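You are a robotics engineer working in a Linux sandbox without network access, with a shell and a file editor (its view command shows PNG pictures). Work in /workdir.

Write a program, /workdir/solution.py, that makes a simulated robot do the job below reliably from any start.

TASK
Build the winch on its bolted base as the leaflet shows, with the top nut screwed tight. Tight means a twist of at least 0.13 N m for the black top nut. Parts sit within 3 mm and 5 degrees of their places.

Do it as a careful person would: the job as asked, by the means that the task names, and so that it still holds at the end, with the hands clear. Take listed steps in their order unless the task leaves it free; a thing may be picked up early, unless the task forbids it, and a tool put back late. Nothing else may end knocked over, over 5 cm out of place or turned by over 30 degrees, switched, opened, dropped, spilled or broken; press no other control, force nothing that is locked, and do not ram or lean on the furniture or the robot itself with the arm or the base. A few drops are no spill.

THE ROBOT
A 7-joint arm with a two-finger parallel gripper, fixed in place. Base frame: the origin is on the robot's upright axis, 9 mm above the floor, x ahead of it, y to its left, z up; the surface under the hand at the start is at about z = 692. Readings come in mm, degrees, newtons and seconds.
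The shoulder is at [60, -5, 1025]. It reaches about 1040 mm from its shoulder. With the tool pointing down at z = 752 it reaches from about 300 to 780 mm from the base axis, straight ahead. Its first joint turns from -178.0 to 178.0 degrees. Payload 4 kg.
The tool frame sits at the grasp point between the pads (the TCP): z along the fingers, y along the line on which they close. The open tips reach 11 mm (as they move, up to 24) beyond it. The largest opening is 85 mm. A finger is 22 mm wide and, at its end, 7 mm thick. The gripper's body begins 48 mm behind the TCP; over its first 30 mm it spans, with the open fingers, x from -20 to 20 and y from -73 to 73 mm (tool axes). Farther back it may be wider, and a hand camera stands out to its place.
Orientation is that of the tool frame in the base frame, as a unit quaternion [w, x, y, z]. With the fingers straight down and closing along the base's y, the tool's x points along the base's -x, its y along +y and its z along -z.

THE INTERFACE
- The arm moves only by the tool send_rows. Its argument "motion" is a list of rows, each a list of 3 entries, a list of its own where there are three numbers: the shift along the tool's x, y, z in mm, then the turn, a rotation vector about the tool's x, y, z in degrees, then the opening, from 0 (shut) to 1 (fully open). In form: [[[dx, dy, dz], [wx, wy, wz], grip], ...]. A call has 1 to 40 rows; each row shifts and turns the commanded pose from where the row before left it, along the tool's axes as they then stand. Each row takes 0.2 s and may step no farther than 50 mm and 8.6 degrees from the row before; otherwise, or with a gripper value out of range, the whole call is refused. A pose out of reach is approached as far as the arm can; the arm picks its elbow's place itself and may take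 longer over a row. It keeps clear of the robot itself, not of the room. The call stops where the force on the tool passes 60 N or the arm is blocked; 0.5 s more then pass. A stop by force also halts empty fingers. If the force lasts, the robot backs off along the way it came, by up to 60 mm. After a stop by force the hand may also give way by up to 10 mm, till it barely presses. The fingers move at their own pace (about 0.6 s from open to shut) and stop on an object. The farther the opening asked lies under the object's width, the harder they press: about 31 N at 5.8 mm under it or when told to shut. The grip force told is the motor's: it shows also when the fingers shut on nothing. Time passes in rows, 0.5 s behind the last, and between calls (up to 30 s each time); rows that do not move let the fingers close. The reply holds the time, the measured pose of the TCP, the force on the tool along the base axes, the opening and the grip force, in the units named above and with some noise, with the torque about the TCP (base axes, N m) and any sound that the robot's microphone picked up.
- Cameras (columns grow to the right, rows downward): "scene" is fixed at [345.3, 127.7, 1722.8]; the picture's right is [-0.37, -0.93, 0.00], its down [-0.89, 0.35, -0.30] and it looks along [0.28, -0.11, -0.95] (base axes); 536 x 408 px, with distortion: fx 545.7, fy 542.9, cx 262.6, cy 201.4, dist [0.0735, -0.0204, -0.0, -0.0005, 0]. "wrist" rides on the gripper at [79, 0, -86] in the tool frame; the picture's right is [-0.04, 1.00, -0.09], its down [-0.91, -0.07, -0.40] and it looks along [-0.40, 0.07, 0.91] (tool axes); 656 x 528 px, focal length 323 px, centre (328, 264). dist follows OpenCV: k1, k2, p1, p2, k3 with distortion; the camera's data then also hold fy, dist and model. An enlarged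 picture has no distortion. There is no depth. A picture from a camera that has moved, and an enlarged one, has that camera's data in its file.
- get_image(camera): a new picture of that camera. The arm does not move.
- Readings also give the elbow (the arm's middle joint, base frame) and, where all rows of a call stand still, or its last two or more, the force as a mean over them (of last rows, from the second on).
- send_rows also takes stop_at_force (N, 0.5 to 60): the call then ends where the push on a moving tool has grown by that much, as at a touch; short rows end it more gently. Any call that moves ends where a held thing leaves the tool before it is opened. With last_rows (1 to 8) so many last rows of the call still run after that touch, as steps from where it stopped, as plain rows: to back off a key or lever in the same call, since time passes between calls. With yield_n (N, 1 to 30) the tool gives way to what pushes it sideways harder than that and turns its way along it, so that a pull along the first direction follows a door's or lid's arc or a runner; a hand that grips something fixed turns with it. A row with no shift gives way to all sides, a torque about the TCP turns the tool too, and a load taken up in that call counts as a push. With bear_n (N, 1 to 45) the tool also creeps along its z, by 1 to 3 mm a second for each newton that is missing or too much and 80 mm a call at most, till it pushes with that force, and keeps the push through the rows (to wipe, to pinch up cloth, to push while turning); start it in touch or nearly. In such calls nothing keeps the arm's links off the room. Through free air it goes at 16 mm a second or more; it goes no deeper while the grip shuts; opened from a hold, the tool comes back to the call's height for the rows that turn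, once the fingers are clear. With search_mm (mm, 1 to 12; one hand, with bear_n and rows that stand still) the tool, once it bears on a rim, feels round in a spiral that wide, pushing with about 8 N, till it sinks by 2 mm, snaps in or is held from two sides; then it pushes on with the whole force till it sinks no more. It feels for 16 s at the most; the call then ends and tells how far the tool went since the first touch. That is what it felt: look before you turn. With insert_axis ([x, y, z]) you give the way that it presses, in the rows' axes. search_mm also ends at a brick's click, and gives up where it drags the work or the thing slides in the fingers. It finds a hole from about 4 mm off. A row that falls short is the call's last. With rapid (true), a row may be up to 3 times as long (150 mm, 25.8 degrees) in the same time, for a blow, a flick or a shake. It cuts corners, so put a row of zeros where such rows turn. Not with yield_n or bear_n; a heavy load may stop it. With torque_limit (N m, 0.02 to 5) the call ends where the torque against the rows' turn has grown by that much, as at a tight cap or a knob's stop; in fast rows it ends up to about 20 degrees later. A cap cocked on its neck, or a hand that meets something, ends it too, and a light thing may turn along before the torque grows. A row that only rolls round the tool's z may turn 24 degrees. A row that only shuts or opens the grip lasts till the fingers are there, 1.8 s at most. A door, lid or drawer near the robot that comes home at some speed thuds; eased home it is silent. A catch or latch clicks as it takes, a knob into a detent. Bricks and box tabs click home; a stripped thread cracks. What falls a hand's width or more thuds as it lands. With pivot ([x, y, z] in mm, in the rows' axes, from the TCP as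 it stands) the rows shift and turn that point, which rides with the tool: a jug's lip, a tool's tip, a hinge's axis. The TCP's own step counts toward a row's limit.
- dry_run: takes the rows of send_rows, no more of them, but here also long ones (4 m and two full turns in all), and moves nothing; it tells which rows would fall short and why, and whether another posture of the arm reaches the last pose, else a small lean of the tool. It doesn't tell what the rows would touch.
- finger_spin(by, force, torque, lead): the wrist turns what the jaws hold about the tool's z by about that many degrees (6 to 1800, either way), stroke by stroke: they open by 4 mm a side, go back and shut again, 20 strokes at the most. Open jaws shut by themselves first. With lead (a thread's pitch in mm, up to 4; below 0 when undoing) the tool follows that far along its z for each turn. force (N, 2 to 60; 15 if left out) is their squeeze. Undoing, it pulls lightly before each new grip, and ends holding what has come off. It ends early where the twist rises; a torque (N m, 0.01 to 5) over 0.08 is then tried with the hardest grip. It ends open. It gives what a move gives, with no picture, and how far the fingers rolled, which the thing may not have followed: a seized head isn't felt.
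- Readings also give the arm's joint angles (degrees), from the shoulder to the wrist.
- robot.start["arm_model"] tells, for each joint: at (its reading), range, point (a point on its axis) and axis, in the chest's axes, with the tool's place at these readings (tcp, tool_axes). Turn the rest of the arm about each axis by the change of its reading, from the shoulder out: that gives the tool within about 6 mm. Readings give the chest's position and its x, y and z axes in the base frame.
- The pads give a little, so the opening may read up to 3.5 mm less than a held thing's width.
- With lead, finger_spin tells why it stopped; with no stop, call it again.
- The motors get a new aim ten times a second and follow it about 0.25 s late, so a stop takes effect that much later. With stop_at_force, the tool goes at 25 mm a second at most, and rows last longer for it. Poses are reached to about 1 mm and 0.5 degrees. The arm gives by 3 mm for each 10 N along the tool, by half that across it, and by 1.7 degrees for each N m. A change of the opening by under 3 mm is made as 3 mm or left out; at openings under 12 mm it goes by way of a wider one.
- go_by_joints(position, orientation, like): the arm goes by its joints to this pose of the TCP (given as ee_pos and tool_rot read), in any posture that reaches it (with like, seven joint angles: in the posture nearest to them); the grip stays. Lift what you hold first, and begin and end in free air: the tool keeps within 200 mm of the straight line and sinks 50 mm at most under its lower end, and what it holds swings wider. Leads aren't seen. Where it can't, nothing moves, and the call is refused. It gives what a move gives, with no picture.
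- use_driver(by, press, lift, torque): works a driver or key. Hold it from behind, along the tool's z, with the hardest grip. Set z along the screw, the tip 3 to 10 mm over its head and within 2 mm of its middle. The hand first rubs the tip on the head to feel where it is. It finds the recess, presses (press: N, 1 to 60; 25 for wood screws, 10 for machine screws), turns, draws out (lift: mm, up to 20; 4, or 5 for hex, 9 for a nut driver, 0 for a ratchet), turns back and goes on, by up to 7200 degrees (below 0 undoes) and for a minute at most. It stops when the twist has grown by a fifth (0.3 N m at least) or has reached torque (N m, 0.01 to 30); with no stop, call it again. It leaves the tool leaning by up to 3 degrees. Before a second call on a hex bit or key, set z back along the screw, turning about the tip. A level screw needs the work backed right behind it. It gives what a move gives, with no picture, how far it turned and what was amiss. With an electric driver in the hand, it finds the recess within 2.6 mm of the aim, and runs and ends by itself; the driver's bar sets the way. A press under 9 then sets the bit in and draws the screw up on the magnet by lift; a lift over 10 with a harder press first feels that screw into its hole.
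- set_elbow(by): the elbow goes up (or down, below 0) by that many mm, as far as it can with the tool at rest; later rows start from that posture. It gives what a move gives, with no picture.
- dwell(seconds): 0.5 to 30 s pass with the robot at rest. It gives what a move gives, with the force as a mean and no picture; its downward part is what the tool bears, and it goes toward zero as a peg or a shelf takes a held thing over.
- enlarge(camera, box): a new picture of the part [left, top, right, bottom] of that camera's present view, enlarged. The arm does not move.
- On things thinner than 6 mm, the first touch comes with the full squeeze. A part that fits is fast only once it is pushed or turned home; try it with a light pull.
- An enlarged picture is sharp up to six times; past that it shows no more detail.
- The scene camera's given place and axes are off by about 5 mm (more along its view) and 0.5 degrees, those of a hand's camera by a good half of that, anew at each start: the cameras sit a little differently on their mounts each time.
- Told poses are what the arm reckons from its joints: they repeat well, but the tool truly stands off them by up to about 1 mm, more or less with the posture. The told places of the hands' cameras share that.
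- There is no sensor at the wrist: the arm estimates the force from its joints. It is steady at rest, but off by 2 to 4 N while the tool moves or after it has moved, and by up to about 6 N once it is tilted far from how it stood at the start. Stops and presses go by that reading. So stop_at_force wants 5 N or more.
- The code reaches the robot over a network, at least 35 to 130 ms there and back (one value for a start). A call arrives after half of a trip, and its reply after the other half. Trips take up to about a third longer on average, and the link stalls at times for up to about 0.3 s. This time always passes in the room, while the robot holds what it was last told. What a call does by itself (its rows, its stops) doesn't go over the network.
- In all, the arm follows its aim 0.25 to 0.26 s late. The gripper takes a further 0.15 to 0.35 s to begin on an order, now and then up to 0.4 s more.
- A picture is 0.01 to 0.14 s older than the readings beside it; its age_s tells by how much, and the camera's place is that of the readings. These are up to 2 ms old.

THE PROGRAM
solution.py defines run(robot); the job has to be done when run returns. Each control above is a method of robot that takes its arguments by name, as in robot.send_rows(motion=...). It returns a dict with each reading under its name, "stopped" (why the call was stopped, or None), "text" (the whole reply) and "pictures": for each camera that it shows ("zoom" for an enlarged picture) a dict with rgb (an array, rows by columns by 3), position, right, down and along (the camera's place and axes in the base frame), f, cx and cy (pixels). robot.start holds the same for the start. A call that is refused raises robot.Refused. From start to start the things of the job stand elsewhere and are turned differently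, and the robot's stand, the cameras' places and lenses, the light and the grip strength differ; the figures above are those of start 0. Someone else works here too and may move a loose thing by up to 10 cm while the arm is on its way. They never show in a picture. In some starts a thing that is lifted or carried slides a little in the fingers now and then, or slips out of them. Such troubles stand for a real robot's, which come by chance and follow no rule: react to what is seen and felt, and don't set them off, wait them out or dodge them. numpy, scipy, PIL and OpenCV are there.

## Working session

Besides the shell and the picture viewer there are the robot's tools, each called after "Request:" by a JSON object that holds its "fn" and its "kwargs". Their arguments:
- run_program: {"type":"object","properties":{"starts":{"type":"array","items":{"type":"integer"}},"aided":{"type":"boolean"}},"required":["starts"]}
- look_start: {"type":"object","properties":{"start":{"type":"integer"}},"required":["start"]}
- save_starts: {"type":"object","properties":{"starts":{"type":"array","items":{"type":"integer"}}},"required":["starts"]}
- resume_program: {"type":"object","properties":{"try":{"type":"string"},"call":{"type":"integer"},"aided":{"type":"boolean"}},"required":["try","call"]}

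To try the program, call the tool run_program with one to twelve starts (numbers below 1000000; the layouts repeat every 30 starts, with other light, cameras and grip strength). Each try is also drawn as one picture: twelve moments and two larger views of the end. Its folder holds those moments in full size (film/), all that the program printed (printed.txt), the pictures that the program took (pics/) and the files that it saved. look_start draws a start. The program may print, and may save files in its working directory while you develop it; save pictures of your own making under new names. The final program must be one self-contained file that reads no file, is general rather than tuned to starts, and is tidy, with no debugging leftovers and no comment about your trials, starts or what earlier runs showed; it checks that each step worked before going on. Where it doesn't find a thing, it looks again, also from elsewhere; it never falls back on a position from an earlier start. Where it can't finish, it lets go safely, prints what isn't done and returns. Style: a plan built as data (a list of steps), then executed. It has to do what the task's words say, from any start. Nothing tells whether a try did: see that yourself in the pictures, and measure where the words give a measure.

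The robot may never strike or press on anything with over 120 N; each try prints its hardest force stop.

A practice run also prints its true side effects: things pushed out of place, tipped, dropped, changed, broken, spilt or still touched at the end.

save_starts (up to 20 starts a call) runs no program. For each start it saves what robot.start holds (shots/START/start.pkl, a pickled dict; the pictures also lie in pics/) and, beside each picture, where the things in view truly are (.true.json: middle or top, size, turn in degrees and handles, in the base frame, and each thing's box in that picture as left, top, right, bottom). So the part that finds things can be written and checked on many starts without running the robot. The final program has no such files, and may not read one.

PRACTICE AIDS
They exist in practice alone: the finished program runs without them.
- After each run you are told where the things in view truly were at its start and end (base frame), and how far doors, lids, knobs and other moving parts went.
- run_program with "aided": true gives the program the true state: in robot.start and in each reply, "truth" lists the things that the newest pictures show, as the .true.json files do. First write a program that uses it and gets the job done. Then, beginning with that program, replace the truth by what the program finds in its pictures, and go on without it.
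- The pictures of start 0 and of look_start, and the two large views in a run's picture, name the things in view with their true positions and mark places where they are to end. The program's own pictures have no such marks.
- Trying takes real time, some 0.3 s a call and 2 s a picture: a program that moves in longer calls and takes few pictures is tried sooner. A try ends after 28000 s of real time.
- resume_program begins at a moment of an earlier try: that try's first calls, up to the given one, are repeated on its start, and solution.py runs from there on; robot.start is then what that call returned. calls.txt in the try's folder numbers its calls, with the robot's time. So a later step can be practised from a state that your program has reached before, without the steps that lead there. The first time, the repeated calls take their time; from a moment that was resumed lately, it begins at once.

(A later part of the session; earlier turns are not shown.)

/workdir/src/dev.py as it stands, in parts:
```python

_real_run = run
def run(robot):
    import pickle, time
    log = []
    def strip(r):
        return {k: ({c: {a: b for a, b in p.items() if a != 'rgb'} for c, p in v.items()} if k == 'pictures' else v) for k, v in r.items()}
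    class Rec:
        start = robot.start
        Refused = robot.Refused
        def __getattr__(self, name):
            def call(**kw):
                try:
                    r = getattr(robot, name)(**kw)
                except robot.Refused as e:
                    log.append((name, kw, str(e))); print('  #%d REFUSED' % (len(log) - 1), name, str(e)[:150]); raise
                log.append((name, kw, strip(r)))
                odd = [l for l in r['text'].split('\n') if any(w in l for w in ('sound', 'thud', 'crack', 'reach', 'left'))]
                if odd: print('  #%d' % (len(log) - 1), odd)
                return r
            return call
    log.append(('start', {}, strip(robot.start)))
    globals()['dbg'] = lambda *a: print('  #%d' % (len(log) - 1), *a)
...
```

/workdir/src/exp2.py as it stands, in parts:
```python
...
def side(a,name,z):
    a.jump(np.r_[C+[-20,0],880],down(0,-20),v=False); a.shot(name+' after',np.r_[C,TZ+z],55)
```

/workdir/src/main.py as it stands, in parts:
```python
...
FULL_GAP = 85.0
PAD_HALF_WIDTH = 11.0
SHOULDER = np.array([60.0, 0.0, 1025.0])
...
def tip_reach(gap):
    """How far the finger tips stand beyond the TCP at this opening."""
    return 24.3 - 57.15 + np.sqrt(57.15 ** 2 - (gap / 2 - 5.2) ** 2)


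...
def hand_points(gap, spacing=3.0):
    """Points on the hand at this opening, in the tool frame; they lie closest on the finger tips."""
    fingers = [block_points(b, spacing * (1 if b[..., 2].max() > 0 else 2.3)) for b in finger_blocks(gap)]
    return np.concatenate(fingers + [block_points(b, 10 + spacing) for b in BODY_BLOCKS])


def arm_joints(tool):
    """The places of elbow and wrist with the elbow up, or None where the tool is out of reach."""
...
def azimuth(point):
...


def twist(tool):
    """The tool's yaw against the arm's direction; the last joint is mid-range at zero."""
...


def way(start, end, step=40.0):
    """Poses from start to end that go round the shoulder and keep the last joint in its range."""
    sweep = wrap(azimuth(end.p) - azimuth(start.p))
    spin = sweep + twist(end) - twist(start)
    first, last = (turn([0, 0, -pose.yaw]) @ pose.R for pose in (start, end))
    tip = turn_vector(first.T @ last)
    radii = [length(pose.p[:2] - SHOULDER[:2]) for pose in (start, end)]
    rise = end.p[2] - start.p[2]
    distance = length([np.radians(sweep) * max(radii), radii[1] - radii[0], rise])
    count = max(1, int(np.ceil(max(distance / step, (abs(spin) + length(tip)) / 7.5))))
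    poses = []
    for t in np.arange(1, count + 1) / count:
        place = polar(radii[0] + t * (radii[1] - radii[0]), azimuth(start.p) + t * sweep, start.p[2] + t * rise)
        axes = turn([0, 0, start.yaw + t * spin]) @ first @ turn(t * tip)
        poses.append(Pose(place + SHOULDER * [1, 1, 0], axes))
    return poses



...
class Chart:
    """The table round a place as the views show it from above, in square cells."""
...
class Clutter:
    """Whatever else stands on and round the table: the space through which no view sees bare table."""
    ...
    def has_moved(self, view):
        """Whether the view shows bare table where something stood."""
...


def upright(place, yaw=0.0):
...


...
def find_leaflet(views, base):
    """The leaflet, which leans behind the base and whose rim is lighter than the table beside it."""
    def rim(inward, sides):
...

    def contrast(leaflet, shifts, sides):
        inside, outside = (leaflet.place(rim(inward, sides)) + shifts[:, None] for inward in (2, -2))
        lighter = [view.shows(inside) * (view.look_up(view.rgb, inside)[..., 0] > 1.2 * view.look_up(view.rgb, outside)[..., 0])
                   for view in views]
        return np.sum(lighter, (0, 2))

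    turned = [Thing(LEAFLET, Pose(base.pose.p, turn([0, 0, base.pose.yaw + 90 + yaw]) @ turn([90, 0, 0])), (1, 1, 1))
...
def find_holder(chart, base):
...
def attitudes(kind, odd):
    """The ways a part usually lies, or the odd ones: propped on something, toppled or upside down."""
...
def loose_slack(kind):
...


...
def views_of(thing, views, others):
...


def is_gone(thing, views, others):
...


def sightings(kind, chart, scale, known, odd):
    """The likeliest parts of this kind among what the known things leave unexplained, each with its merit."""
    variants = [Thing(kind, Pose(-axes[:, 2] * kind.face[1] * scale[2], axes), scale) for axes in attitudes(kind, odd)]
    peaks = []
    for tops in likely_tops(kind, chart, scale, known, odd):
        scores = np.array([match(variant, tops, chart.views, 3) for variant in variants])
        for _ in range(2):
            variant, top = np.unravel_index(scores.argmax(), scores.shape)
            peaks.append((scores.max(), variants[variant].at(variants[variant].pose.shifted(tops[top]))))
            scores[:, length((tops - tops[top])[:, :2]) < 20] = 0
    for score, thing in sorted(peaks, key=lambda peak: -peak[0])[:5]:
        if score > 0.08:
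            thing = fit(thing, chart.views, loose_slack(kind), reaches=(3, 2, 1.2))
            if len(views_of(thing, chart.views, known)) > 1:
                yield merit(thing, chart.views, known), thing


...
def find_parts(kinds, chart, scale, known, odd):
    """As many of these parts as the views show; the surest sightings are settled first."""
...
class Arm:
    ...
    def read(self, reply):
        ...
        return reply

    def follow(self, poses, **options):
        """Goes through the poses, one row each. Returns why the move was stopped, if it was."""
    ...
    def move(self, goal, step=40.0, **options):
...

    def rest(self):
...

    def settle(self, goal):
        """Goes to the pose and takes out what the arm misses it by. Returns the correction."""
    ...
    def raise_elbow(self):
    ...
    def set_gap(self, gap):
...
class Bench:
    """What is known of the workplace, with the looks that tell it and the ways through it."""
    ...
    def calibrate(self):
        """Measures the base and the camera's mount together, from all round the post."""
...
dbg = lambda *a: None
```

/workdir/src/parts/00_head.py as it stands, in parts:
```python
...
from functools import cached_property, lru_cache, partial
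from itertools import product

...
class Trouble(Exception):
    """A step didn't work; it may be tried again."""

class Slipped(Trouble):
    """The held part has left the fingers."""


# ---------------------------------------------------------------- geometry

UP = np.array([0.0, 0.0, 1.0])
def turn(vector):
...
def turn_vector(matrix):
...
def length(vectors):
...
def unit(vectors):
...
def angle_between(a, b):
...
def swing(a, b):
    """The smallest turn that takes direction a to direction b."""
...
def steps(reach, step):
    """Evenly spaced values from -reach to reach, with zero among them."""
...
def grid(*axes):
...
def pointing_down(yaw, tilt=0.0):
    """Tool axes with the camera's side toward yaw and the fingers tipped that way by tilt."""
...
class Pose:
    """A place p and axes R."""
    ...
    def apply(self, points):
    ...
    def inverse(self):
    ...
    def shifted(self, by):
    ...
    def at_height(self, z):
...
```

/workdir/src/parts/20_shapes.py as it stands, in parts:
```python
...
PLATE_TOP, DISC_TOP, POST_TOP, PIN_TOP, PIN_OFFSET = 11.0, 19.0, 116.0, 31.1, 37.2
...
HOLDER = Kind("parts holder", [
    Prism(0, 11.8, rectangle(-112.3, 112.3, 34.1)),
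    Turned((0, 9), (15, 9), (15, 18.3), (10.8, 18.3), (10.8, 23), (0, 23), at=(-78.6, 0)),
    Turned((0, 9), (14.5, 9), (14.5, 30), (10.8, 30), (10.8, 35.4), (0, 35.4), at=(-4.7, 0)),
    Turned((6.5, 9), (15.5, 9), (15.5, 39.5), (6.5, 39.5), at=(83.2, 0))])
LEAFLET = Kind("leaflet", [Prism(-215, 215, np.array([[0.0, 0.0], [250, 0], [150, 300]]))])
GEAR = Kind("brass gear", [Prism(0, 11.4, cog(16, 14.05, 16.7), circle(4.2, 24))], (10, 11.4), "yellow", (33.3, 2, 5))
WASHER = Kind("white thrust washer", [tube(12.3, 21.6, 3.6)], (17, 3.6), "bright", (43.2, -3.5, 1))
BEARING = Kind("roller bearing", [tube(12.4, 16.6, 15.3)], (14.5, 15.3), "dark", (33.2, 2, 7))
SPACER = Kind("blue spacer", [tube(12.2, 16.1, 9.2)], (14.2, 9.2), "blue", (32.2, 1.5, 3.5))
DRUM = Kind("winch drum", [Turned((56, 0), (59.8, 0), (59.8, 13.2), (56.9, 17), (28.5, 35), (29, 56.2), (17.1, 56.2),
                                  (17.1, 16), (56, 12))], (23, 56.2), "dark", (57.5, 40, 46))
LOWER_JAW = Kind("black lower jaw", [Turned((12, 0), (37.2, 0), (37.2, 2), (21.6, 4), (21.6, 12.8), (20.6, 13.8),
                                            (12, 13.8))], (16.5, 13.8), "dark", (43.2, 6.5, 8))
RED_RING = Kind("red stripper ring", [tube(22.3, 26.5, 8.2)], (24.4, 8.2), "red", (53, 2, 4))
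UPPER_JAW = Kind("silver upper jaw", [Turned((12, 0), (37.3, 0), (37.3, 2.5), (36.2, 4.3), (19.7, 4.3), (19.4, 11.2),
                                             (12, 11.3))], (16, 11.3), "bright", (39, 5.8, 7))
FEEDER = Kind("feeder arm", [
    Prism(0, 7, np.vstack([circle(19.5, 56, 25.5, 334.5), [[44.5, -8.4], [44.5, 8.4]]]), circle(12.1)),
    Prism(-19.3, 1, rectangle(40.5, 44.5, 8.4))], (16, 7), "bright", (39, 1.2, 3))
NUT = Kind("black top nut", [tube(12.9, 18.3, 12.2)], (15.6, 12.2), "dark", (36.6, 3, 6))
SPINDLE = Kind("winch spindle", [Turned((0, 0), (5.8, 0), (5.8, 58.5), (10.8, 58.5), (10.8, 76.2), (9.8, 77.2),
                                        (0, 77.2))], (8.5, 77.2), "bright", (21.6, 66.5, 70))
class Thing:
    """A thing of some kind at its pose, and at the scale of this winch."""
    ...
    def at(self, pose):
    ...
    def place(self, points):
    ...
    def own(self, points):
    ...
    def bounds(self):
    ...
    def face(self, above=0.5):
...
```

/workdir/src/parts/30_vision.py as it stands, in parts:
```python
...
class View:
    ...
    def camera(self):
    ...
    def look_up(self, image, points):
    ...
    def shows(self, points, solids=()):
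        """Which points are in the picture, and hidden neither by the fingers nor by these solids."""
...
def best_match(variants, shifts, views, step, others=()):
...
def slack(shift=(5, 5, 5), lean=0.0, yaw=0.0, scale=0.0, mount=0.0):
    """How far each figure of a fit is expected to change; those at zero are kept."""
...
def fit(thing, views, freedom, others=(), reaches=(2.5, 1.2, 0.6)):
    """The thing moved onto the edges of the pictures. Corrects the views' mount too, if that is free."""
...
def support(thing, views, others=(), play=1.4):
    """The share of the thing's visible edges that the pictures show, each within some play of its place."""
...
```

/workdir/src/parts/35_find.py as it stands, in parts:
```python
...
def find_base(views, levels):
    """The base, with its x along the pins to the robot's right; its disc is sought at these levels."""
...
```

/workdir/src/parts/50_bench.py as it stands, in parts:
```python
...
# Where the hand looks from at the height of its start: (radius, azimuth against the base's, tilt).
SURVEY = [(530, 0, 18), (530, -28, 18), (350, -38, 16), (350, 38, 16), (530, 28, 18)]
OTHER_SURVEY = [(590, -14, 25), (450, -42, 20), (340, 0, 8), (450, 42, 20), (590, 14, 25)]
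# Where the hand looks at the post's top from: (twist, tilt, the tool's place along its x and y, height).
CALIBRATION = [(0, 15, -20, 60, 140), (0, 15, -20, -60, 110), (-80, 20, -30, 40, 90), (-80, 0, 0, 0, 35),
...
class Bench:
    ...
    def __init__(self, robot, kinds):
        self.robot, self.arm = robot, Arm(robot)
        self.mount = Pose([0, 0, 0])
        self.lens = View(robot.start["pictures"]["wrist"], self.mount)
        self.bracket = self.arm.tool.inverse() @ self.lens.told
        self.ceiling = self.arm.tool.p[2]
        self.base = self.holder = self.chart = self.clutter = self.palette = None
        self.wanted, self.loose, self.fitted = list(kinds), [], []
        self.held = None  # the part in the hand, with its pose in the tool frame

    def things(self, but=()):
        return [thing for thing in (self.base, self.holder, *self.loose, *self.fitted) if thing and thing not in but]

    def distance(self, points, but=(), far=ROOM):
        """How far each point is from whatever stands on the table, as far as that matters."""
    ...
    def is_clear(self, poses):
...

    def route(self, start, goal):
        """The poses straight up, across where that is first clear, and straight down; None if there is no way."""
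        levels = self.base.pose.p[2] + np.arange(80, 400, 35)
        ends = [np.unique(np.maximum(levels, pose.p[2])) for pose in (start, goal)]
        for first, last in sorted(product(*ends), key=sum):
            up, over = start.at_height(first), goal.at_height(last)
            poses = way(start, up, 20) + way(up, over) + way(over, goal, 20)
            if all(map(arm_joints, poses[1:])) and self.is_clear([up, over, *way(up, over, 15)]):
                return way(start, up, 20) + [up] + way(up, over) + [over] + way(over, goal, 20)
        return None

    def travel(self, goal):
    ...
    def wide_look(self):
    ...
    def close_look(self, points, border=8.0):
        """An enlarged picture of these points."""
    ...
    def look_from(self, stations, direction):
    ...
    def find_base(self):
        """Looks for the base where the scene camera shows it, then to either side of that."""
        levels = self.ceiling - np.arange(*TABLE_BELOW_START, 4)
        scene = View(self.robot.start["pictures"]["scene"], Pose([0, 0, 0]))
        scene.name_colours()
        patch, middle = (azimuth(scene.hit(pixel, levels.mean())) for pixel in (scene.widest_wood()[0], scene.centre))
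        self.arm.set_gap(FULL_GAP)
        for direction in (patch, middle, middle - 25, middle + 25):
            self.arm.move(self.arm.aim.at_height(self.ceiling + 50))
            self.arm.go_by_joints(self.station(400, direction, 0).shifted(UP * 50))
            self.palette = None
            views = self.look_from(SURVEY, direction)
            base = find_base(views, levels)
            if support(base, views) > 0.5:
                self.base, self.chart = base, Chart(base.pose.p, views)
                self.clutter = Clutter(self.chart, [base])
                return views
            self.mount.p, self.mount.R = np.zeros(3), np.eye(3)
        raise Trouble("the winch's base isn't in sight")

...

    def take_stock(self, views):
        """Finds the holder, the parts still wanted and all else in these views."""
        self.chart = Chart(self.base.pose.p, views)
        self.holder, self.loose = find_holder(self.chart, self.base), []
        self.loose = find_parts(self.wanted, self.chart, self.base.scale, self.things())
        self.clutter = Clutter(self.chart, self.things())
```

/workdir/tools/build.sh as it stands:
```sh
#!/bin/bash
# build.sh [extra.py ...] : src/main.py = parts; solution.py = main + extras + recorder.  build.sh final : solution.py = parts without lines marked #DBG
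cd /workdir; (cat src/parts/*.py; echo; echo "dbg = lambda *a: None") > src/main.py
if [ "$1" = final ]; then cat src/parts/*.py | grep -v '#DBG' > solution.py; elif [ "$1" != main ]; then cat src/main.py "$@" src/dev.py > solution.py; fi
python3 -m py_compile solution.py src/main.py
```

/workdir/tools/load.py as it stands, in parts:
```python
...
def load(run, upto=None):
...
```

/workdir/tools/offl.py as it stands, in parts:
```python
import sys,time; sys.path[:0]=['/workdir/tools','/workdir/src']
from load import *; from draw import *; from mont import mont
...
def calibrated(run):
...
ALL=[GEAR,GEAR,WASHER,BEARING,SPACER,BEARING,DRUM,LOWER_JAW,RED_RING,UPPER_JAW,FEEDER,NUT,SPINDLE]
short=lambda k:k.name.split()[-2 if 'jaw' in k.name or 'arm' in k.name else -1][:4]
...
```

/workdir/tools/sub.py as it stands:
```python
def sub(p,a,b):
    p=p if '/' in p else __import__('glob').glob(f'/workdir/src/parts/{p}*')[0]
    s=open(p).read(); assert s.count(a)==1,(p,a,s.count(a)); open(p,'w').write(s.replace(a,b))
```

```bash
cd /workdir && python3 - <<'E'
import sys; sys.path.insert(0,'tools')
from sub import sub
sub('35','''        inside, outside = (leaflet.place(rim(inward, sides)) + shifts[:, None] for inward in (2, -2))
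        lighter = [view.shows(inside) * (view.look_up(view.rgb, inside)[..., 0] > 1.2 * view.look_up(view.rgb, outside)[..., 0])
                   for view in views]
        return np.sum(lighter, (0, 2))
''','''        inside, outside, beyond = (leaflet.place(rim(inward, sides)) + shifts[:, None] for inward in (2, -2, -8))
        count = 0
        for view in views:
            paper, *table = (view.look_up(view.rgb[..., 0], points) for points in (inside, outside, beyond))
            bare = view.look_up(view.colours["table"], beyond)
            count += (view.shows(beyond) * (paper > 1.2 * np.maximum(*table)) * (1 + bare)).sum(1)
        return count
''')
sub('35',"""            if len(views_of(thing, chart.views, known)) > 1:
""","""            if len(views_of(thing, chart.views, known)) >= 2:
""")
sub('50',"""SURVEY = [(530, 0, 18), (530, -28, 18), (350, -38, 16), (350, 38, 16), (530, 28, 18)]
OTHER_SURVEY = [(590, -14, 25), (450, -42, 20), (340, 0, 8), (450, 42, 20), (590, 14, 25)]
""","""SURVEYS = [[(530, 0, 16), (560, -32, 14), (360, -32, 26), (360, 32, 26), (560, 32, 14)],
           [(550, 14, 16), (600, 43, 10), (340, 24, 20), (340, -24, 20), (600, -43, 10), (550, -14, 16)]]
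""")
sub('50',"""        self.base = self.holder = self.chart = self.clutter = self.palette = None
""","""        self.base = self.holder = self.leaflet = self.clutter = self.palette = None
        self.surveys = cycle(SURVEYS[::-1])
        self.stale = False  # whether something has been seen to have moved
""")
sub('50',"""        return [thing for thing in (self.base, self.holder, *self.loose, *self.fitted) if thing and thing not in but]
""","""        things = self.base, self.holder, self.leaflet, *self.loose, *self.fitted
        return [thing for thing in things if thing and thing not in but]

    def neighbours(self, part, but=()):
        return [thing for thing in self.things([part, *but]) if thing.distance(part.top) < 120]

    def missing(self):
        kinds = list(self.wanted)
        for part in self.loose + self.fitted:
            kinds.remove(part.kind)
        return kinds

    @property
    def table(self):
        return self.base.pose.p[2]
""")
sub('50',"levels = self.base.pose.p[2] + np.arange(80, 400, 35)","levels = self.table + np.arange(60, 400, 35)")
sub('50',"""    def route(self, start, goal):""",'''    def tightness(self, tool, gap, but=()):
        """How cramped the hand is at this pose: zero with room to spare, and infinite where it may touch."""
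        points = hand_points(round(gap))
        need = 0.5 + 0.035 * (points[:, 2].max() - points[:, 2])
        points = tool.apply(points)
        if (points[:, 2] - need).min() < self.table or (self.distance(points, but) < need).any():
            return np.inf
        room = min((self.distance(points + way_out(tool) * rise, but) - need).min() for rise in (4, 20))
        return 0.15 * max(6 - room, 0) ** 2 if room > 0 else np.inf

    def route(self, start, goal):''')
sub('50',"views = self.look_from(SURVEY, direction)","views = self.look_from(SURVEYS[0], direction)")
sub('50',"""                self.base, self.chart = base, Chart(base.pose.p, views)
                self.clutter = Clutter(self.chart, [base])
""","""                self.base, self.leaflet, self.ceiling = base, find_leaflet(views, base), base.pose.p[2] + 310
                self.clutter = Clutter(Chart(base.pose.p, views), self.things())
""")
p='src/parts/50_bench.py'; s=open(p).read(); s=s[:s.index('    def take_stock')]+'''    def take_stock(self, views, odd=False):
        """Finds the holder, the parts still wanted and all else in these views."""
        chart = Chart(self.base.pose.p, views)
        self.holder = find_holder(chart, self.base) or self.holder
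        self.loose = [part for part in self.loose if not is_gone(part, views, self.neighbours(part))]
        self.loose += find_parts(self.missing(), chart, self.base.scale, self.things(), odd)
        self.clutter, self.stale = Clutter(chart, self.things()), False
        dbg("stock", len(self.loose), "missing", [kind.name for kind in self.missing()])  #DBG

    def rise(self):
        """Goes straight up, to the height of the surveys or as near to it as the arm reaches."""
        top = self.arm.aim.at_height(max(self.ceiling, self.arm.aim.p[2]))
        self.arm.follow(list(takewhile(arm_joints, way(self.arm.aim, top, 20))))

    def survey(self):
        """Looks over the table anew, and once more from elsewhere if a part stays missing."""
        self.rise()
        for odd in (False, True):
            self.take_stock(self.look_from(next(self.surveys), azimuth(self.base.pose.p)), odd)
            if not self.missing():
                break

    def viewpoint(self, part, side):
        """A clear pose from which the camera sees the part from near by, and from this side."""
        best, least = None, np.inf
        slants = [(18, 0), (0, 50), (28, -60), (-12, 120), (34, -130)]
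        for rank, ((tilt, outward), height, aside) in enumerate(product(slants, (200, 260, 340), (70, 120, 30))):
            axes = pointing_down(azimuth(part.top), tilt)
            eye = upright(part.top, azimuth(part.top)).apply([outward, side * aside, height])
            pose = Pose(eye - axes @ self.bracket.p, axes)
            if rank < least and arm_joints(pose) and self.is_clear([pose]):
                rays = np.linspace(part.face(2.0), eye, 40)
                hidden = (self.distance(rays.reshape(-1, 3), [part]).reshape(40, -1).min(0) < 0).mean()
                if rank + 100 * hidden < least:
                    best, least = pose, rank + 100 * hidden
        return best

    def look_at(self, part):
        """Enlarged pictures of a part from either side. Notes whether anything near it has moved."""
        views = []
        poses = filter(None, (self.viewpoint(part, side) for side in (-1, 1)))
        for pose in sorted(poses, key=lambda pose: length(pose.p - self.arm.aim.p)):
            self.travel(pose)
            self.arm.raise_elbow()
            self.arm.rest()
            views.append(self.close_look(part.outline, 12))
        if not views:
            raise Trouble(f"the {part.kind.name} can't be looked at")
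        return views

    def check_surroundings(self, part):
        """Notes whether anything in view, this part aside, is no longer where it was."""
        view = self.wide_look()
        gone = [other for other in self.loose if other is not part and is_gone(other, [view], self.things([other]))
                and self.clutter.distance(np.linspace(other.top, view.camera.p, 40)).min() > 10]
        self.stale |= bool(gone) or self.clutter.has_moved(view)
        if self.stale: dbg("moved", [other.kind.name for other in gone])  #DBG

    def inspect(self, part):
        """Measures a loose part anew from near by. Forgets it, and returns None, if it isn't there."""
        views, others = self.look_at(part), self.neighbours(part)
        self.check_surroundings(part)
        self.loose.remove(part)
        starts = part, best_match([part], grid(steps(10, 1), steps(10, 1), steps(4, 2)), views, 2, others)
        part = max((fit(start, views, loose_slack(part.kind), others) for start in starts),
                   key=lambda fitted: support(fitted, views, others, play=0.5))
        dbg("inspect", part.kind.name, (part.pose.p - UP * self.table).round(1), "lean %.1f" % part.pose.lean, "support %.2f" % support(part, views, others, play=0.5))  #DBG
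        if support(part, views, others, play=0.5) < 0.4:
            return None
        if part.pose.lean < 4:
            part = part.at(Pose(part.top - UP * length(part.top - part.pose.p), swing(part.pose.R[:, 2], UP) @ part.pose.R))
        self.loose.insert(0, part)
        return part
'''
s=s.replace(" from either side. Notes whether anything near it has moved."," from either side.")
open(p,'w').write(s)
sub('00',"from itertools import product","from itertools import cycle, product, takewhile")
sub('10','''def way(start, end''','''def way_out(tool):
    """The direction nearest to straight up in which the fingers slide clear of what is between them."""
    return unit(UP - tool.R[:, 1] * tool.R[2, 1])


def way(start, end''')
E
tools/build.sh main && echo ok
```

```text
ok
```

```bash
cd /workdir && cat > src/parts/60_grasp.py <<'E'


# ---------------------------------------------------------------- choosing grips

# The costs of the fingers' tilts against a part's axis, and of how much wider than the part they open.
TILTS = {0: 0.0, 12: 0.3, 25: 0.5, -12: 0.9, 35: 1.2, -25: 1.8, -35: 2.6, 50: 3.0, -50: 4.0}
SPARES = {14: 0.0, 9: 0.5, 5: 2.0}
MOST_TWIST = 145.0

# The hand round a part, with the opening at which it comes or leaves.
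Hold = namedtuple("Hold", "cost tool gap")


def grips(part, tilt):
    """The tool's poses in the part's frame with the pads on its flanks, from the deepest to the shallowest."""
    side, axes = np.copysign(1, tilt), pointing_down(0, tilt)
    corner = np.array([-side * PAD_HALF_WIDTH, 0, tip_reach(part.width)])
    for level in np.linspace(*part.kind.grip[1:], 3) * part.scale[2]:
        flank = part.kind.face[1] * part.scale[2] - level
        past_axis = np.clip(0.3 * flank / np.tan(np.radians(max(abs(tilt), 0.1))), 3.5, PAD_HALF_WIDTH)
        yield Pose([-side * past_axis, 0, level] - axes @ corner, axes)


def strain(tool):
    """The cost of the arm's posture; infinite where the tool can't get there or be lifted from there."""
    tilt = angle_between(tool.R[:, 2], -UP)
    if abs(twist(tool)) > MOST_TWIST - tilt or tilt > 56 or not all(map(arm_joints, (tool, tool.shifted(UP * 110)))):
        return np.inf
    return (twist(tool) / 85) ** 2 * (1 + tilt / 40)


def cheapest_hold(bench, part, options, but=()):
    """The best of these (cost, tool pose) options once the room for the hand is counted; None if none has room."""
    best = Hold(np.inf, None, None)
    for cost, tool in sorted(options, key=lambda option: option[0]):
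        if cost >= best.cost - 0.2:
            break
        if bench.tightness(tool, part.width, [part, *but]) < np.inf:
            for spare, spare_cost in SPARES.items():
                if cost + spare_cost < best.cost:
                    gap = min(part.width + spare, FULL_GAP)
                    total = cost + spare_cost + bench.tightness(tool, gap, [part, *but])
                    best = Hold(total, tool, gap) if total < best.cost else best
    return best if best.tool else None


def plan_setting(bench, held, targets, but=()):
    """The best hold that has the held part at one of the targets or, for want of room, just above it."""
    tools = [target @ held.pose.inverse() for target in targets]
    for early in (0, 4, 8):
        hold = cheapest_hold(bench, held, [(strain(tool) + 1.5 * early, tool.shifted(UP * early)) for tool in tools], but)
        if hold:
            return hold
    return None


def plan_pick(bench, part, targets, tilts=tuple(TILTS), whim=0.0, but=()):
    """The best hold on a loose part with which it can be set at one of the targets. Whim varies the choice."""
    best = Hold(np.inf, None, None)
    spins = [[upright([0, 0, 0], yaw) for yaw in range(0, 360, 15)]]
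    if part.kind is FEEDER:
        spins = [[upright([0, 0, 0], end + yaw)] for yaw in (0, -15, 15, -28, 28) for end in (0, 180)]
    for tilt in tilts:
        for (depth, grip), (rank, alike) in product(enumerate(grips(part, tilt)), enumerate(spins)):
            cost = TILTS[tilt] + 0.6 * depth + 0.1 * rank
            tools = [part.pose @ spin @ grip for spin in alike]
            strains = [strain(tool) + whim * np.random.random() for tool in tools] if cost < best.cost else [np.inf]
            if cost + min(strains) >= best.cost - 0.2:
                continue
            setting = plan_setting(bench, part.at((alike[0] @ grip).inverse()), targets, [part, *but])
            options = [(cost + setting.cost + more, tool) for more, tool in zip(strains, tools)] if setting else []
            hold = cheapest_hold(bench, part, [option for option in options if option[0] < best.cost], but)
            best = hold if hold and hold.cost < best.cost else best
    return best if best.tool else None


def lying_on(bench, part):
    """The loose parts that this one would take along if it were lifted."""
    sweep = np.concatenate([part.outline + UP * rise for rise in range(3, 40, 2)])
    return [other for other in bench.loose if other is not part and other.distance(sweep).min() < -1.6]


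def lying_on_base(bench):
    """The loose parts that lie where the winch is to be."""
    return [part for part in bench.loose if length(bench.base.own(part.outline)[:, :2]).min() < 66]


def parking_poses(bench, part):
    """Poses in which the part rests on the freest spot of the table that is easily reached."""
    places = bench.clutter.inner_table
    room = bench.distance(places + UP * 4, [part], far=110.0)
    stretch = np.abs(length(places[:, :2] - SHOULDER[:2]) - 480).clip(90)
    place = places[(room - 0.08 * length(places - bench.base.pose.p) - 0.4 * stretch).argmax()]
    resting = part.at(Pose([0, 0, 0], attitudes(part.kind, False)[0]))
    return [upright(place - UP * resting.bounds[0][2], yaw) @ resting.pose for yaw in range(0, 360, 15)]
E
cat > tmp/t15.py <<'E'
import sys; sys.path[:0]=['tools']
from offl import *
K={k.name:k for k in ALL+[HOLDER,LEAFLET]}
SEATS=[(GEAR,(-PIN_OFFSET,0,19)),(GEAR,(PIN_OFFSET,0,19)),(WASHER,(0,0,32.2)),(BEARING,(0,0,35.5)),(SPACER,(0,0,50.6)),(BEARING,(0,0,59.9)),(DRUM,(0,0,20.5)),(LOWER_JAW,(0,0,77.1)),(RED_RING,(0,0,80.4)),(UPPER_JAW,(0,0,90.6)),(FEEDER,(0,0,102)),(NUT,(0,0,110)),(SPINDLE,(0,0,57.5))]
def bench_of(s):
    o,vs,base=calibrated(f'013_start{s}'); b=Bench.__new__(Bench); th=[Thing(K[n],p,sc) for n,p,sc in pickle.load(open(f'tmp/found{s}.pkl','rb'))]
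    b.base,b.holder,b.leaflet,b.fitted,b.held=base,th[-2],th[-1],[],None
    b.loose=[t if t.pose.lean>6 else t.at(upright([*t.pose.p[:2],max(t.pose.p[2],base.pose.p[2])],t.pose.yaw)) for t in th[:-2]]
    b.clutter=Clutter(Chart(base.pose.p,vs),b.things()); return b
if __name__=='__main__':
  for s in map(int,sys.argv[1:]):
    b=bench_of(s); out=[]
    for k,pl in SEATS:
        seat=Thing(k,Pose(b.base.place(pl),b.base.pose.R),b.base.scale); part=next((p for p in b.loose if p.kind is k),None)
        if part:
            for x in set(lying_on(b,part)+lying_on_base(b))-{part}:
                pp=parking_poses(b,x); h=plan_pick(b,x,pp); out.append('[park %s %s]'%(short(x.kind),h and round(h.cost,1))); b.loose.remove(x); b.loose.append(x.at(pp[0]))
            t0=time.time(); h=plan_pick(b,part,[seat.pose] if k is FEEDER else [upright(seat.pose.p,y) for y in range(0,360,15)])
            out.append('%s %s %.0fs'%(short(k),'c%.1f t%.0f w%.0f g%.0f'%(h.cost,np.degrees(np.arcsin(h.tool.R[2,0])),twist(h.tool),h.gap-part.width) if h else 'NONE',time.time()-t0)); b.loose.remove(part)
        b.fitted.append(seat)
    print(s,' | '.join(out),flush=True)
E
export OMP_NUM_THREADS=1 OPENBLAS_NUM_THREADS=1; tools/build.sh main; timeout 550 python3 tmp/t15.py 0 1 > tmp/o1.txt 2>&1 & timeout 550 python3 tmp/t15.py 2 3 > tmp/o2.txt 2>&1; wait; cat tmp/o1.txt tmp/o2.txt
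```

```text
0 [park feed 0.3] | gear c1.5 t-12 w-7 g14 1s | wash c1.8 t35 w1 g14 2s | bear c1.4 t35 w6 g14 2s | spac c1.2 t35 w7 g14 1s | drum c0.0 t0 w2 g14 0s | lowe c1.2 t35 w12 g14 1s | ring c0.0 t0 w4 g14 0s | uppe c0.0 t0 w-4 g14 0s | feed c1.8 t18 w50 g14 0s | nut c0.0 t0 w-1 g14 0s | spin c0.0 t0 w-2 g14 0s
1 gear c1.3 t12 w-5 g14 1s | gear c1.6 t-12 w0 g14 1s | wash c2.2 t35 w-30 g14 2s | bear c2.2 t35 w60 g14 2s | spac c3.0 t35 w63 g14 2s | bear c0.5 t25 w-6 g14 0s | drum c0.0 t0 w6 g14 0s | lowe c0.0 t0 w5 g14 0s | ring c0.0 t0 w-2 g14 0s | uppe c0.0 t0 w2 g14 0s | feed c3.6 t15 w-2 g14 0s | nut c0.0 t0 w-6 g14 0s | spin c0.0 t0 w6 g14 0s
2 gear c1.5 t-12 w-7 g14 1s | gear c1.1 t12 w6 g14 1s | wash c1.8 t35 w6 g14 2s | bear c1.2 t35 w4 g14 2s | spac c1.2 t35 w-4 g14 2s | bear c0.8 t25 w34 g14 1s | drum c0.3 t12 w-4 g14 0s | lowe c0.3 t12 w-7 g14 0s | [park feed 1.0] | ring c0.0 t0 w5 g14 0s | uppe c0.0 t0 w16 g14 0s | feed c1.5 t17 w-19 g14 0s | nut c0.0 t0 w7 g14 0s | spin c0.0 t0 w5 g14 0s
3 gear c0.8 t0 w6 g14 0s | gear c2.9 t-25 w2 g14 1s | wash c2.7 t35 w52 g14 2s | bear c2.3 t35 w48 g14 2s | spac c2.7 t35 w-3 g14 2s | bear c0.5 t25 w-5 g14 0s | drum c0.3 t12 w-0 g14 0s | lowe c0.0 t0 w-0 g14 0s | uppe c0.0 t0 w1 g14 0s | feed c2.9 t1 w-42 g14 1s | nut NONE 1s | spin c0.0 t0 w-2 g14 0s
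```

```bash
cd /workdir && cat > src/parts/70_steps.py <<'E'


# ---------------------------------------------------------------- the steps

SQUEEZE = 9.0  # how far under a part's width the fingers are told to shut
THREAD_PITCH, NUT_SEAT, TIGHT_TORQUE = 1.5, 110.0, 0.3


class Fitter:
    """Does the steps of the plan. Each step raises Trouble unless it has seen or felt that it worked."""

    def __init__(self, robot, kinds):
        self.bench = Bench(robot, kinds)
        self.arm = self.bench.arm
        self.attempt = 0

    def prepare(self):
        views = self.bench.find_base()
        self.bench.calibrate()
        dbg("base", self.bench.base.pose.p.round(1), self.bench.base.scale.round(3))  #DBG
        self.bench.take_stock(views)
        views.clear()
        if self.bench.missing():
            self.bench.survey()

    def locate(self, kind):
        """A loose part of this kind, freshly measured; the table is looked over again if need be."""
        bench = self.bench
        for _ in range(4):
            surveyed = bench.stale or all(part.kind is not kind for part in bench.loose)
            if surveyed:
                bench.survey()
            part = next((bench.inspect(part) for part in bench.loose if part.kind is kind), None)
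            bench.stale = part is None or bench.stale and not surveyed
            if not bench.stale:
                return part
        raise Trouble(f"the {kind.name} can't be found")

    def check_grip(self):
        held = self.bench.held
        if self.arm.gap < held.width - 0.6 * SQUEEZE:
            self.bench.held, self.bench.stale = None, True
            raise Trouble(f"the {held.kind.name} isn't in the fingers")

    def measure_held(self):
        """Looks how the part sits in the fingers. Returns how far it is from where it was thought to be."""
        bench, arm = self.bench, self.arm
        arm.rest()
        self.check_grip()
        expected = bench.held.at(arm.tool @ bench.held.pose)
        seen = fit_held(expected, bench.close_look(expected.outline, 10))
        if seen is None:
            raise Trouble(f"the {expected.kind.name} can't be made out in the fingers")
        bench.held = seen.at(arm.tool.inverse() @ seen.pose)
        return length(seen.outline - expected.outline).max()

    def pick(self, part, hold):
        bench, arm = self.bench, self.arm
        dbg("pick", part.kind.name, "cost %.1f tilt %.0f twist %.0f spare %.0f" % (hold.cost, np.degrees(np.arcsin(hold.tool.R[2, 0])), twist(hold.tool), hold.gap - part.width))  #DBG
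        rise = way_out(hold.tool) * 24
        arm.set_gap(hold.gap)
        bench.travel(hold.tool.shifted(rise))
        error = arm.settle(hold.tool.shifted(rise))
        views, others = [bench.close_look(part.outline)], bench.neighbours(part)
        seen = fit(part, views, slack((2, 2, 0)), others)
        dbg("  before", (seen.pose.p - part.pose.p).round(2), "support %.2f" % support(seen, views, others, play=0.5))  #DBG
        if support(seen, views, others, play=0.5) < 0.3:
            raise Trouble(f"the {part.kind.name} has moved")
        if arm.move(hold.tool.shifted(error + seen.pose.p - part.pose.p), 4, stop_at_force=9):
            if arm.tool.p[2] > hold.tool.p[2] + 2:
                raise Trouble(f"the fingers met something at the {part.kind.name}")
        arm.set_gap(part.width - SQUEEZE)
        bench.loose.remove(part)
        bench.held = part.at(centred(arm.tool.inverse() @ seen.pose))
        self.check_grip()
        arm.move(arm.aim.shifted(UP * 20), 5)
        self.measure_held()

    def lower(self, goal):
        """Lowers the held part till it rests. Returns whether the tool has come down to the goal."""
        for _ in range(5):
            before = self.arm.tool.p[2]
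            stopped = self.arm.move(goal.shifted(-1.5 * UP), 3, stop_at_force=10)
            dbg("  lower", (self.arm.tool.p - goal.p).round(1), self.arm.force, "gap %.1f" % (self.arm.gap - self.bench.held.width), (stopped or "")[:40])  #DBG
            self.check_grip()
            if self.arm.tool.p[2] < goal.p[2] + 1.5 or self.arm.tool.p[2] > before - 0.7 or not stopped:
                break
        return self.arm.tool.p[2] < goal.p[2] + 3

    def set_down(self, targets, mouth):
        """Brings the held part to one of the targets, straight down from above the height mouth. Returns the hold."""
        bench, arm = self.bench, self.arm
        for aside in ((0, 0, 0), (0, 0, 0), (0, 0, 0), (1.3, 0, 0), (-1.3, 0, 0), (0, 1.3, 0), (0, -1.3, 0)):
            hold = plan_setting(bench, bench.held, targets)
            if hold is None:
                raise Trouble(f"there is no room to set the {bench.held.kind.name} down as it is held")
            target = bench.held.at(hold.tool @ bench.held.pose)
            rise = UP * (mouth + 10 - target.pose.p[2])
            bench.travel(hold.tool.shifted(rise))
            if self.measure_held() < 3:
                goal = target.pose @ bench.held.pose.inverse()
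                goal = goal.shifted(turn([0, 0, goal.yaw]) @ aside)
                error = arm.settle(goal.shifted(rise - 5 * UP))
                if self.lower(goal.shifted(error * [1, 1, 0])):
                    return hold
                arm.move(goal.shifted(rise), 5)
        raise Trouble(f"the {bench.held.kind.name} doesn't go down")

    def let_go(self, gap):
        part, self.bench.held = self.bench.held.at(self.arm.tool @ self.bench.held.pose), None
        self.arm.set_gap(gap)
        self.arm.move(self.arm.aim.shifted(way_out(self.arm.aim) * 24), 8)
        return part

    def put_aside(self):
        """Sets the held part on a free spot of the table."""
        poses = parking_poses(self.bench, self.bench.held)
        self.bench.loose.insert(0, self.let_go(self.set_down(poses, poses[0].p[2] + 5).gap))

    def park(self, part):
        """Moves a loose part to a free spot of the table."""
        dbg("park", part.kind.name)  #DBG
        seen = self.bench.inspect(part)
        hold = seen and plan_pick(self.bench, seen, parking_poses(self.bench, seen), whim=self.attempt)
        if not hold:
            self.bench.stale = True
            raise Trouble(f"the {part.kind.name} is in the way and can't be moved")
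        self.pick(seen, hold)
        self.put_aside()

    def take(self, kind, targets, tilts):
        """Picks up a part so that it can be set at one of the targets, and first makes room for that."""
        bench = self.bench
        for _ in range(5):
            part = self.locate(kind)
            in_the_way = lying_on(bench, part) + [other for other in lying_on_base(bench) if other is not part]
            hold = None if in_the_way else plan_pick(bench, part, targets, tilts, self.attempt)
            if hold:
                return self.pick(part, hold)
            self.park(in_the_way[0] if in_the_way else what_to_move(bench, part, targets, tilts))
        raise Trouble(f"there is no way to take the {kind.name}")

    def check_seat(self, seat, mouth):
        """Whether a part is seen on its seat. One that hangs above the seat is noted as loose."""
        bench = self.bench
        views, others = bench.look_at(seat, mouth), bench.neighbours(seat)
        part = find_on_guide(seat, mouth, views, others)
        if part is None:
            return False
        off = seat.pose.inverse() @ part.pose
        dbg("  seat", off.p.round(1), "lean %.1f yaw %.1f" % (off.lean, off.yaw))  #DBG
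        if length(off.p) < 2.2 and off.lean < 4 and (seat.kind is not FEEDER or abs(off.yaw) < 3):
            bench.fitted.append(seat)
            return True
        bench.loose.insert(0, part)
        return False

    def mount(self, kind, place, guide_top=POST_TOP):
        """Slides a part down the post or a pin onto its seat; the nut is started on its thread."""
        base = self.bench.base
        seat, mouth = Thing(kind, Pose(base.place(place), base.pose.R), base.scale), base.place(UP * guide_top)[2]
        if self.attempt and kind in self.bench.missing() and self.check_seat(seat, mouth):
            return
        targets = [seat.pose] if kind is FEEDER else [upright(seat.pose.p, yaw) for yaw in range(0, 360, 15)]
        self.take(kind, targets, (0,) if kind is NUT else tuple(TILTS))
        hold = self.set_down(targets, mouth)
        if kind is NUT:
            self.arm.move(self.arm.aim.at_height(self.arm.tool.p[2] - 1.5))
            self.screw(7.5)
        self.let_go(hold.gap)
        if not self.check_seat(seat, mouth):
            raise Trouble(f"the {kind.name} isn't on its seat")

    def screw(self, step):
        """Turns the held nut as far as the hand can. Returns the angle, and whether the torque has ended the turn."""
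        bench, arm = self.bench, self.arm
        start, axis = arm.aim, bench.base.pose.p
        lead = -UP * THREAD_PITCH * bench.base.scale[2] / 360
        poses = [upright(axis + lead * angle, -angle) @ start.shifted(-axis) for angle in np.arange(1, 41) * step]
        poses = list(takewhile(partial(has_room_to_turn, bench, bench.held), poses))
        stopped = arm.follow(poses, torque_limit=TIGHT_TORQUE) or ""
        dbg("  screw %.0f" % (twist(start) - twist(arm.tool)), "z %.1f" % (arm.tool.p[2] - bench.table), arm.force, stopped[:40])  #DBG
        return twist(start) - twist(arm.tool), "torque" in stopped

    def tighten(self):
        """Screws the nut down stroke by stroke, till the torque twice ends a stroke with no turning between."""
        bench, arm = self.bench, self.arm
        nut, seat = bench.fitted[-1], bench.base.place(UP * NUT_SEAT)[2]
        snug = False
        for _ in range(30):
            arm.set_gap(nut.width + 12)
            bench.travel(stroke_start(bench, nut))
            arm.raise_elbow()
            arm.settle(stroke_start(bench, nut))
            arm.set_gap(nut.width - SQUEEZE)
            bench.held = nut.at(arm.tool.inverse() @ nut.pose)
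            self.check_grip()
            angle, tight = self.screw(2.5 if snug else 5.0)
            bench.held = None
            sunk = nut.pose.p[2] - THREAD_PITCH * nut.scale[2] * angle / 360
            nut = bench.fitted[-1] = nut.at(nut.pose.at_height(max(sunk, seat)))
            if snug and tight and angle < 25:
                break
            snug = tight
        else:
            raise Trouble("the nut doesn't get tight")
        arm.set_gap(nut.width + 14)
        bench.fitted.pop()
        if not self.check_seat(nut.at(nut.pose.at_height(seat)), seat + 8):
            bench.fitted.append(nut)
            bench.loose = [part for part in bench.loose if part.kind is not NUT]
            raise Trouble("the nut is tight before it is down")

    def withdraw(self):
        """Leaves the hand empty and well above the work; a held part is set down first."""
        bench, arm = self.bench, self.arm
        try:
            if bench.held:
                self.check_grip()
                self.put_aside()
        except Trouble:
            if bench.held:
                arm.move(arm.aim.at_height(bench.table), 4, stop_at_force=8)
                self.let_go(bench.held.width + 14)
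            bench.stale = True
        arm.set_gap(max(arm.opening, arm.gap + 6))
        bench.rise()


# ---------------------------------------------------------------- the plan

Step = namedtuple("Step", "title action arguments", defaults=((),))

PLAN = [
    Step("find the base and the parts", Fitter.prepare),
    Step("put a gear on the left pin", Fitter.mount, (GEAR, (-PIN_OFFSET, 0, DISC_TOP), PIN_TOP)),
    Step("put a gear on the right pin", Fitter.mount, (GEAR, (PIN_OFFSET, 0, DISC_TOP), PIN_TOP)),
    Step("put on the thrust washer", Fitter.mount, (WASHER, (0, 0, 32.2))),
    Step("put on the lower bearing", Fitter.mount, (BEARING, (0, 0, 35.5))),
    Step("put on the spacer", Fitter.mount, (SPACER, (0, 0, 50.6))),
    Step("put on the upper bearing", Fitter.mount, (BEARING, (0, 0, 59.9))),
    Step("put on the drum", Fitter.mount, (DRUM, (0, 0, 20.5))),
    Step("put on the lower jaw", Fitter.mount, (LOWER_JAW, (0, 0, 77.1))),
    Step("put on the stripper ring", Fitter.mount, (RED_RING, (0, 0, 80.4))),
    Step("put on the upper jaw", Fitter.mount, (UPPER_JAW, (0, 0, 90.6))),
    Step("put on the feeder arm", Fitter.mount, (FEEDER, (0, 0, 102))),
    Step("start the top nut", Fitter.mount, (NUT, (0, 0, 115))),
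    Step("screw the top nut tight", Fitter.tighten),
    Step("put in the spindle", Fitter.mount, (SPINDLE, (0, 0, 57.5))),
    Step("take the hand clear", Fitter.withdraw),
]
ATTEMPTS = 6


def run(robot):
    fitter = Fitter(robot, [step.arguments[0] for step in PLAN if step.action is Fitter.mount])
    for number, step in enumerate(PLAN):
        for fitter.attempt in range(ATTEMPTS):
            checkpoint(fitter, number)  #DBG
            try:
                step.action(fitter, *step.arguments)
                break
            except (Trouble, robot.Refused) as trouble:
                print(f"{step.title}: {trouble}")
                fitter.withdraw()
        else:
            print("Not done:", "; ".join(left.title for left in PLAN[number:]))
            return
    print("The winch is built and its top nut is tight.")
E
cat >> src/parts/60_grasp.py <<'E'


def what_to_move(bench, part, targets, tilts):
    """The loose part to put aside where this one can't be taken to the targets as things lie: itself or a neighbour."""
    def nearness(other):
        return other.distance(np.array([part.top, targets[0].p])).min()

    others = sorted((other for other in bench.loose if other is not part and nearness(other) < 130), key=nearness)
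    poses = parking_poses(bench, part)
    if plan_pick(bench, part.at(poses[0]), targets, tilts, but=[part]):
        if plan_pick(bench, part, poses):
            return part
        targets, tilts = poses, tuple(TILTS)
    return next((other for other in others if plan_pick(bench, part, targets, tilts, but=[other])), part)


def has_room_to_turn(bench, nut, tool):
    return abs(twist(tool)) < 105 and arm_joints(tool) and bench.tightness(tool, nut.width + 12, bench.fitted) < np.inf


def stroke_start(bench, nut):
    """The tool's pose on the nut from which it can turn farthest clockwise."""
    tools = [upright(nut.pose.p, azimuth(nut.pose.p) - angle) @ next(grips(nut, 0)) for angle in steps(100, 5)]
    runs, _ = ndimage.label([bool(has_room_to_turn(bench, nut, tool)) for tool in tools])
    if not runs.any():
        raise Trouble("there is no room to turn the nut")
    return tools[np.argmax(runs == np.bincount(runs[runs > 0]).argmax())]
E
cat >> src/parts/35_find.py <<'E'


def best_fit(starts, views, freedom, others=()):
    """The best of the fits from these starts, and its support."""
    fits = [fit(start, views, freedom, others) for start in starts]
    return max(((thing, support(thing, views, others, play=0.4)) for thing in fits), key=lambda entry: entry[1])


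def find_on_guide(seat, mouth, views, others):
    """The part on its seat or anywhere above it, up to the height mouth; None if the views don't show it."""
    spins = steps(10, 5) if seat.kind is GEAR else steps(180, 6) if seat.kind is FEEDER else [0]
    variants = [seat.at(seat.pose @ upright([0, 0, 0], spin)) for spin in spins]
    starts = [best_match(variants, np.outer(heights, UP), views, 2, others)
              for heights in ([0], np.arange(0, mouth + 3 - seat.pose.p[2]))]
    part, share = best_fit(starts, views, loose_slack(seat.kind) / 4, others)
    dbg("  guide support %.2f" % share)  #DBG
    return part if share > 0.45 else None


def centred(pose):
    """A part's pose in the tool frame once the pads have squared it between them."""
    axis = pose.R[:, 2]
    return Pose(pose.p * [1, 0, 1], swing(axis, axis * [1, 0, 1]) @ pose.R)


def fit_held(part, view):
    """The part as it sits in the fingers, where it may have slid or swung; None if the view doesn't show it."""
    tool, yaw = view.tool, 5 * (part.kind in (GEAR, FEEDER))
    steady, share = best_fit([part], [view], slack((1, 1, 1), yaw=yaw))
    swung = [part.at(Pose(part.top, turn(tool.R[:, 1] * angle)) @ part.pose.shifted(-part.top)) for angle in steps(24, 4)]
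    slid = best_match(swung, grid(steps(10, 0.7), [0], steps(10, 0.7)) @ tool.R.T, [view], 1.5)
    slid, slid_share = best_fit([steady, slid], [view], slack((2, 2, 2), lean=5, yaw=yaw))
    for name, thing, value in (("steady", steady, share), ("slid", slid, slid_share)): dbg("  held", name, ((thing.pose.p - part.pose.p) @ turn([0, 0, tool.yaw])).round(2), (turn_vector(thing.pose.R @ part.pose.R.T) @ turn([0, 0, tool.yaw])).round(1), "%.2f" % value)  #DBG
    if max(share, slid_share) < 0.3:
        return None
    return slid if slid_share > share + 0.08 else steady
E
python3 - <<'E'
import sys; sys.path.insert(0,'/workdir/tools')
from sub import sub
sub('50','''    def look_at(self, part):
        """Enlarged pictures of a part from either side."""
        views = []
''','''    def look_at(self, part, up_to=-np.inf):
        """Enlarged pictures from either side of a part, and of the space above it up to some height."""
        views, points = [], np.vstack([part.outline, part.outline + UP * max(up_to - part.pose.p[2], 0)])
''')
sub('50',"self.close_look(part.outline, 12)","self.close_look(points, 12)")
sub('50','''        part = max((fit(start, views, loose_slack(part.kind), others) for start in starts),
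                   key=lambda fitted: support(fitted, views, others, play=0.5))
''','''        part, share = best_fit(starts, views, loose_slack(part.kind), others)
''')
sub('50','''"support %.2f" % support(part, views, others, play=0.5))''','''"support %.2f" % share)''')
sub('50',"        if support(part, views, others, play=0.5) < 0.4:","        if share < 0.4:")
sub('00','''class Slipped(Trouble):
    """The held part has left the fingers."""


''','')
sub('src/dev.py',"_real_run = run\n","""_real_run = run
def checkpoint(fitter, number):
    import pickle
    b = fitter.bench
    th = lambda t: t and (t.kind.name, t.pose.p, t.pose.R, t.scale)
    dbg('=== step', number, PLAN[number].title, 'attempt', fitter.attempt)
    globals()['FITTER'] = fitter
""")
sub('src/dev.py',"                log.append((name, kw, strip(r)))\n","""                log.append((name, kw, strip(r)))
                if name in ('enlarge', 'get_image') and 'FITTER' in globals():
                    b = FITTER.bench; th = lambda t: t and (t.kind.name, t.pose.p, t.pose.R, t.scale)
                    log[-1][2]['bench'] = dict(mount=(b.mount.p, b.mount.R), base=th(b.base), holder=th(b.holder), leaflet=th(b.leaflet), held=th(b.held), loose=list(map(th, b.loose)), fitted=list(map(th, b.fitted)))
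                    import sys; log[-1][2]['by'] = [sys._getframe(i).f_code.co_name for i in range(1, 6)]
""")
E
tools/build.sh && echo built
```

```text
built
```

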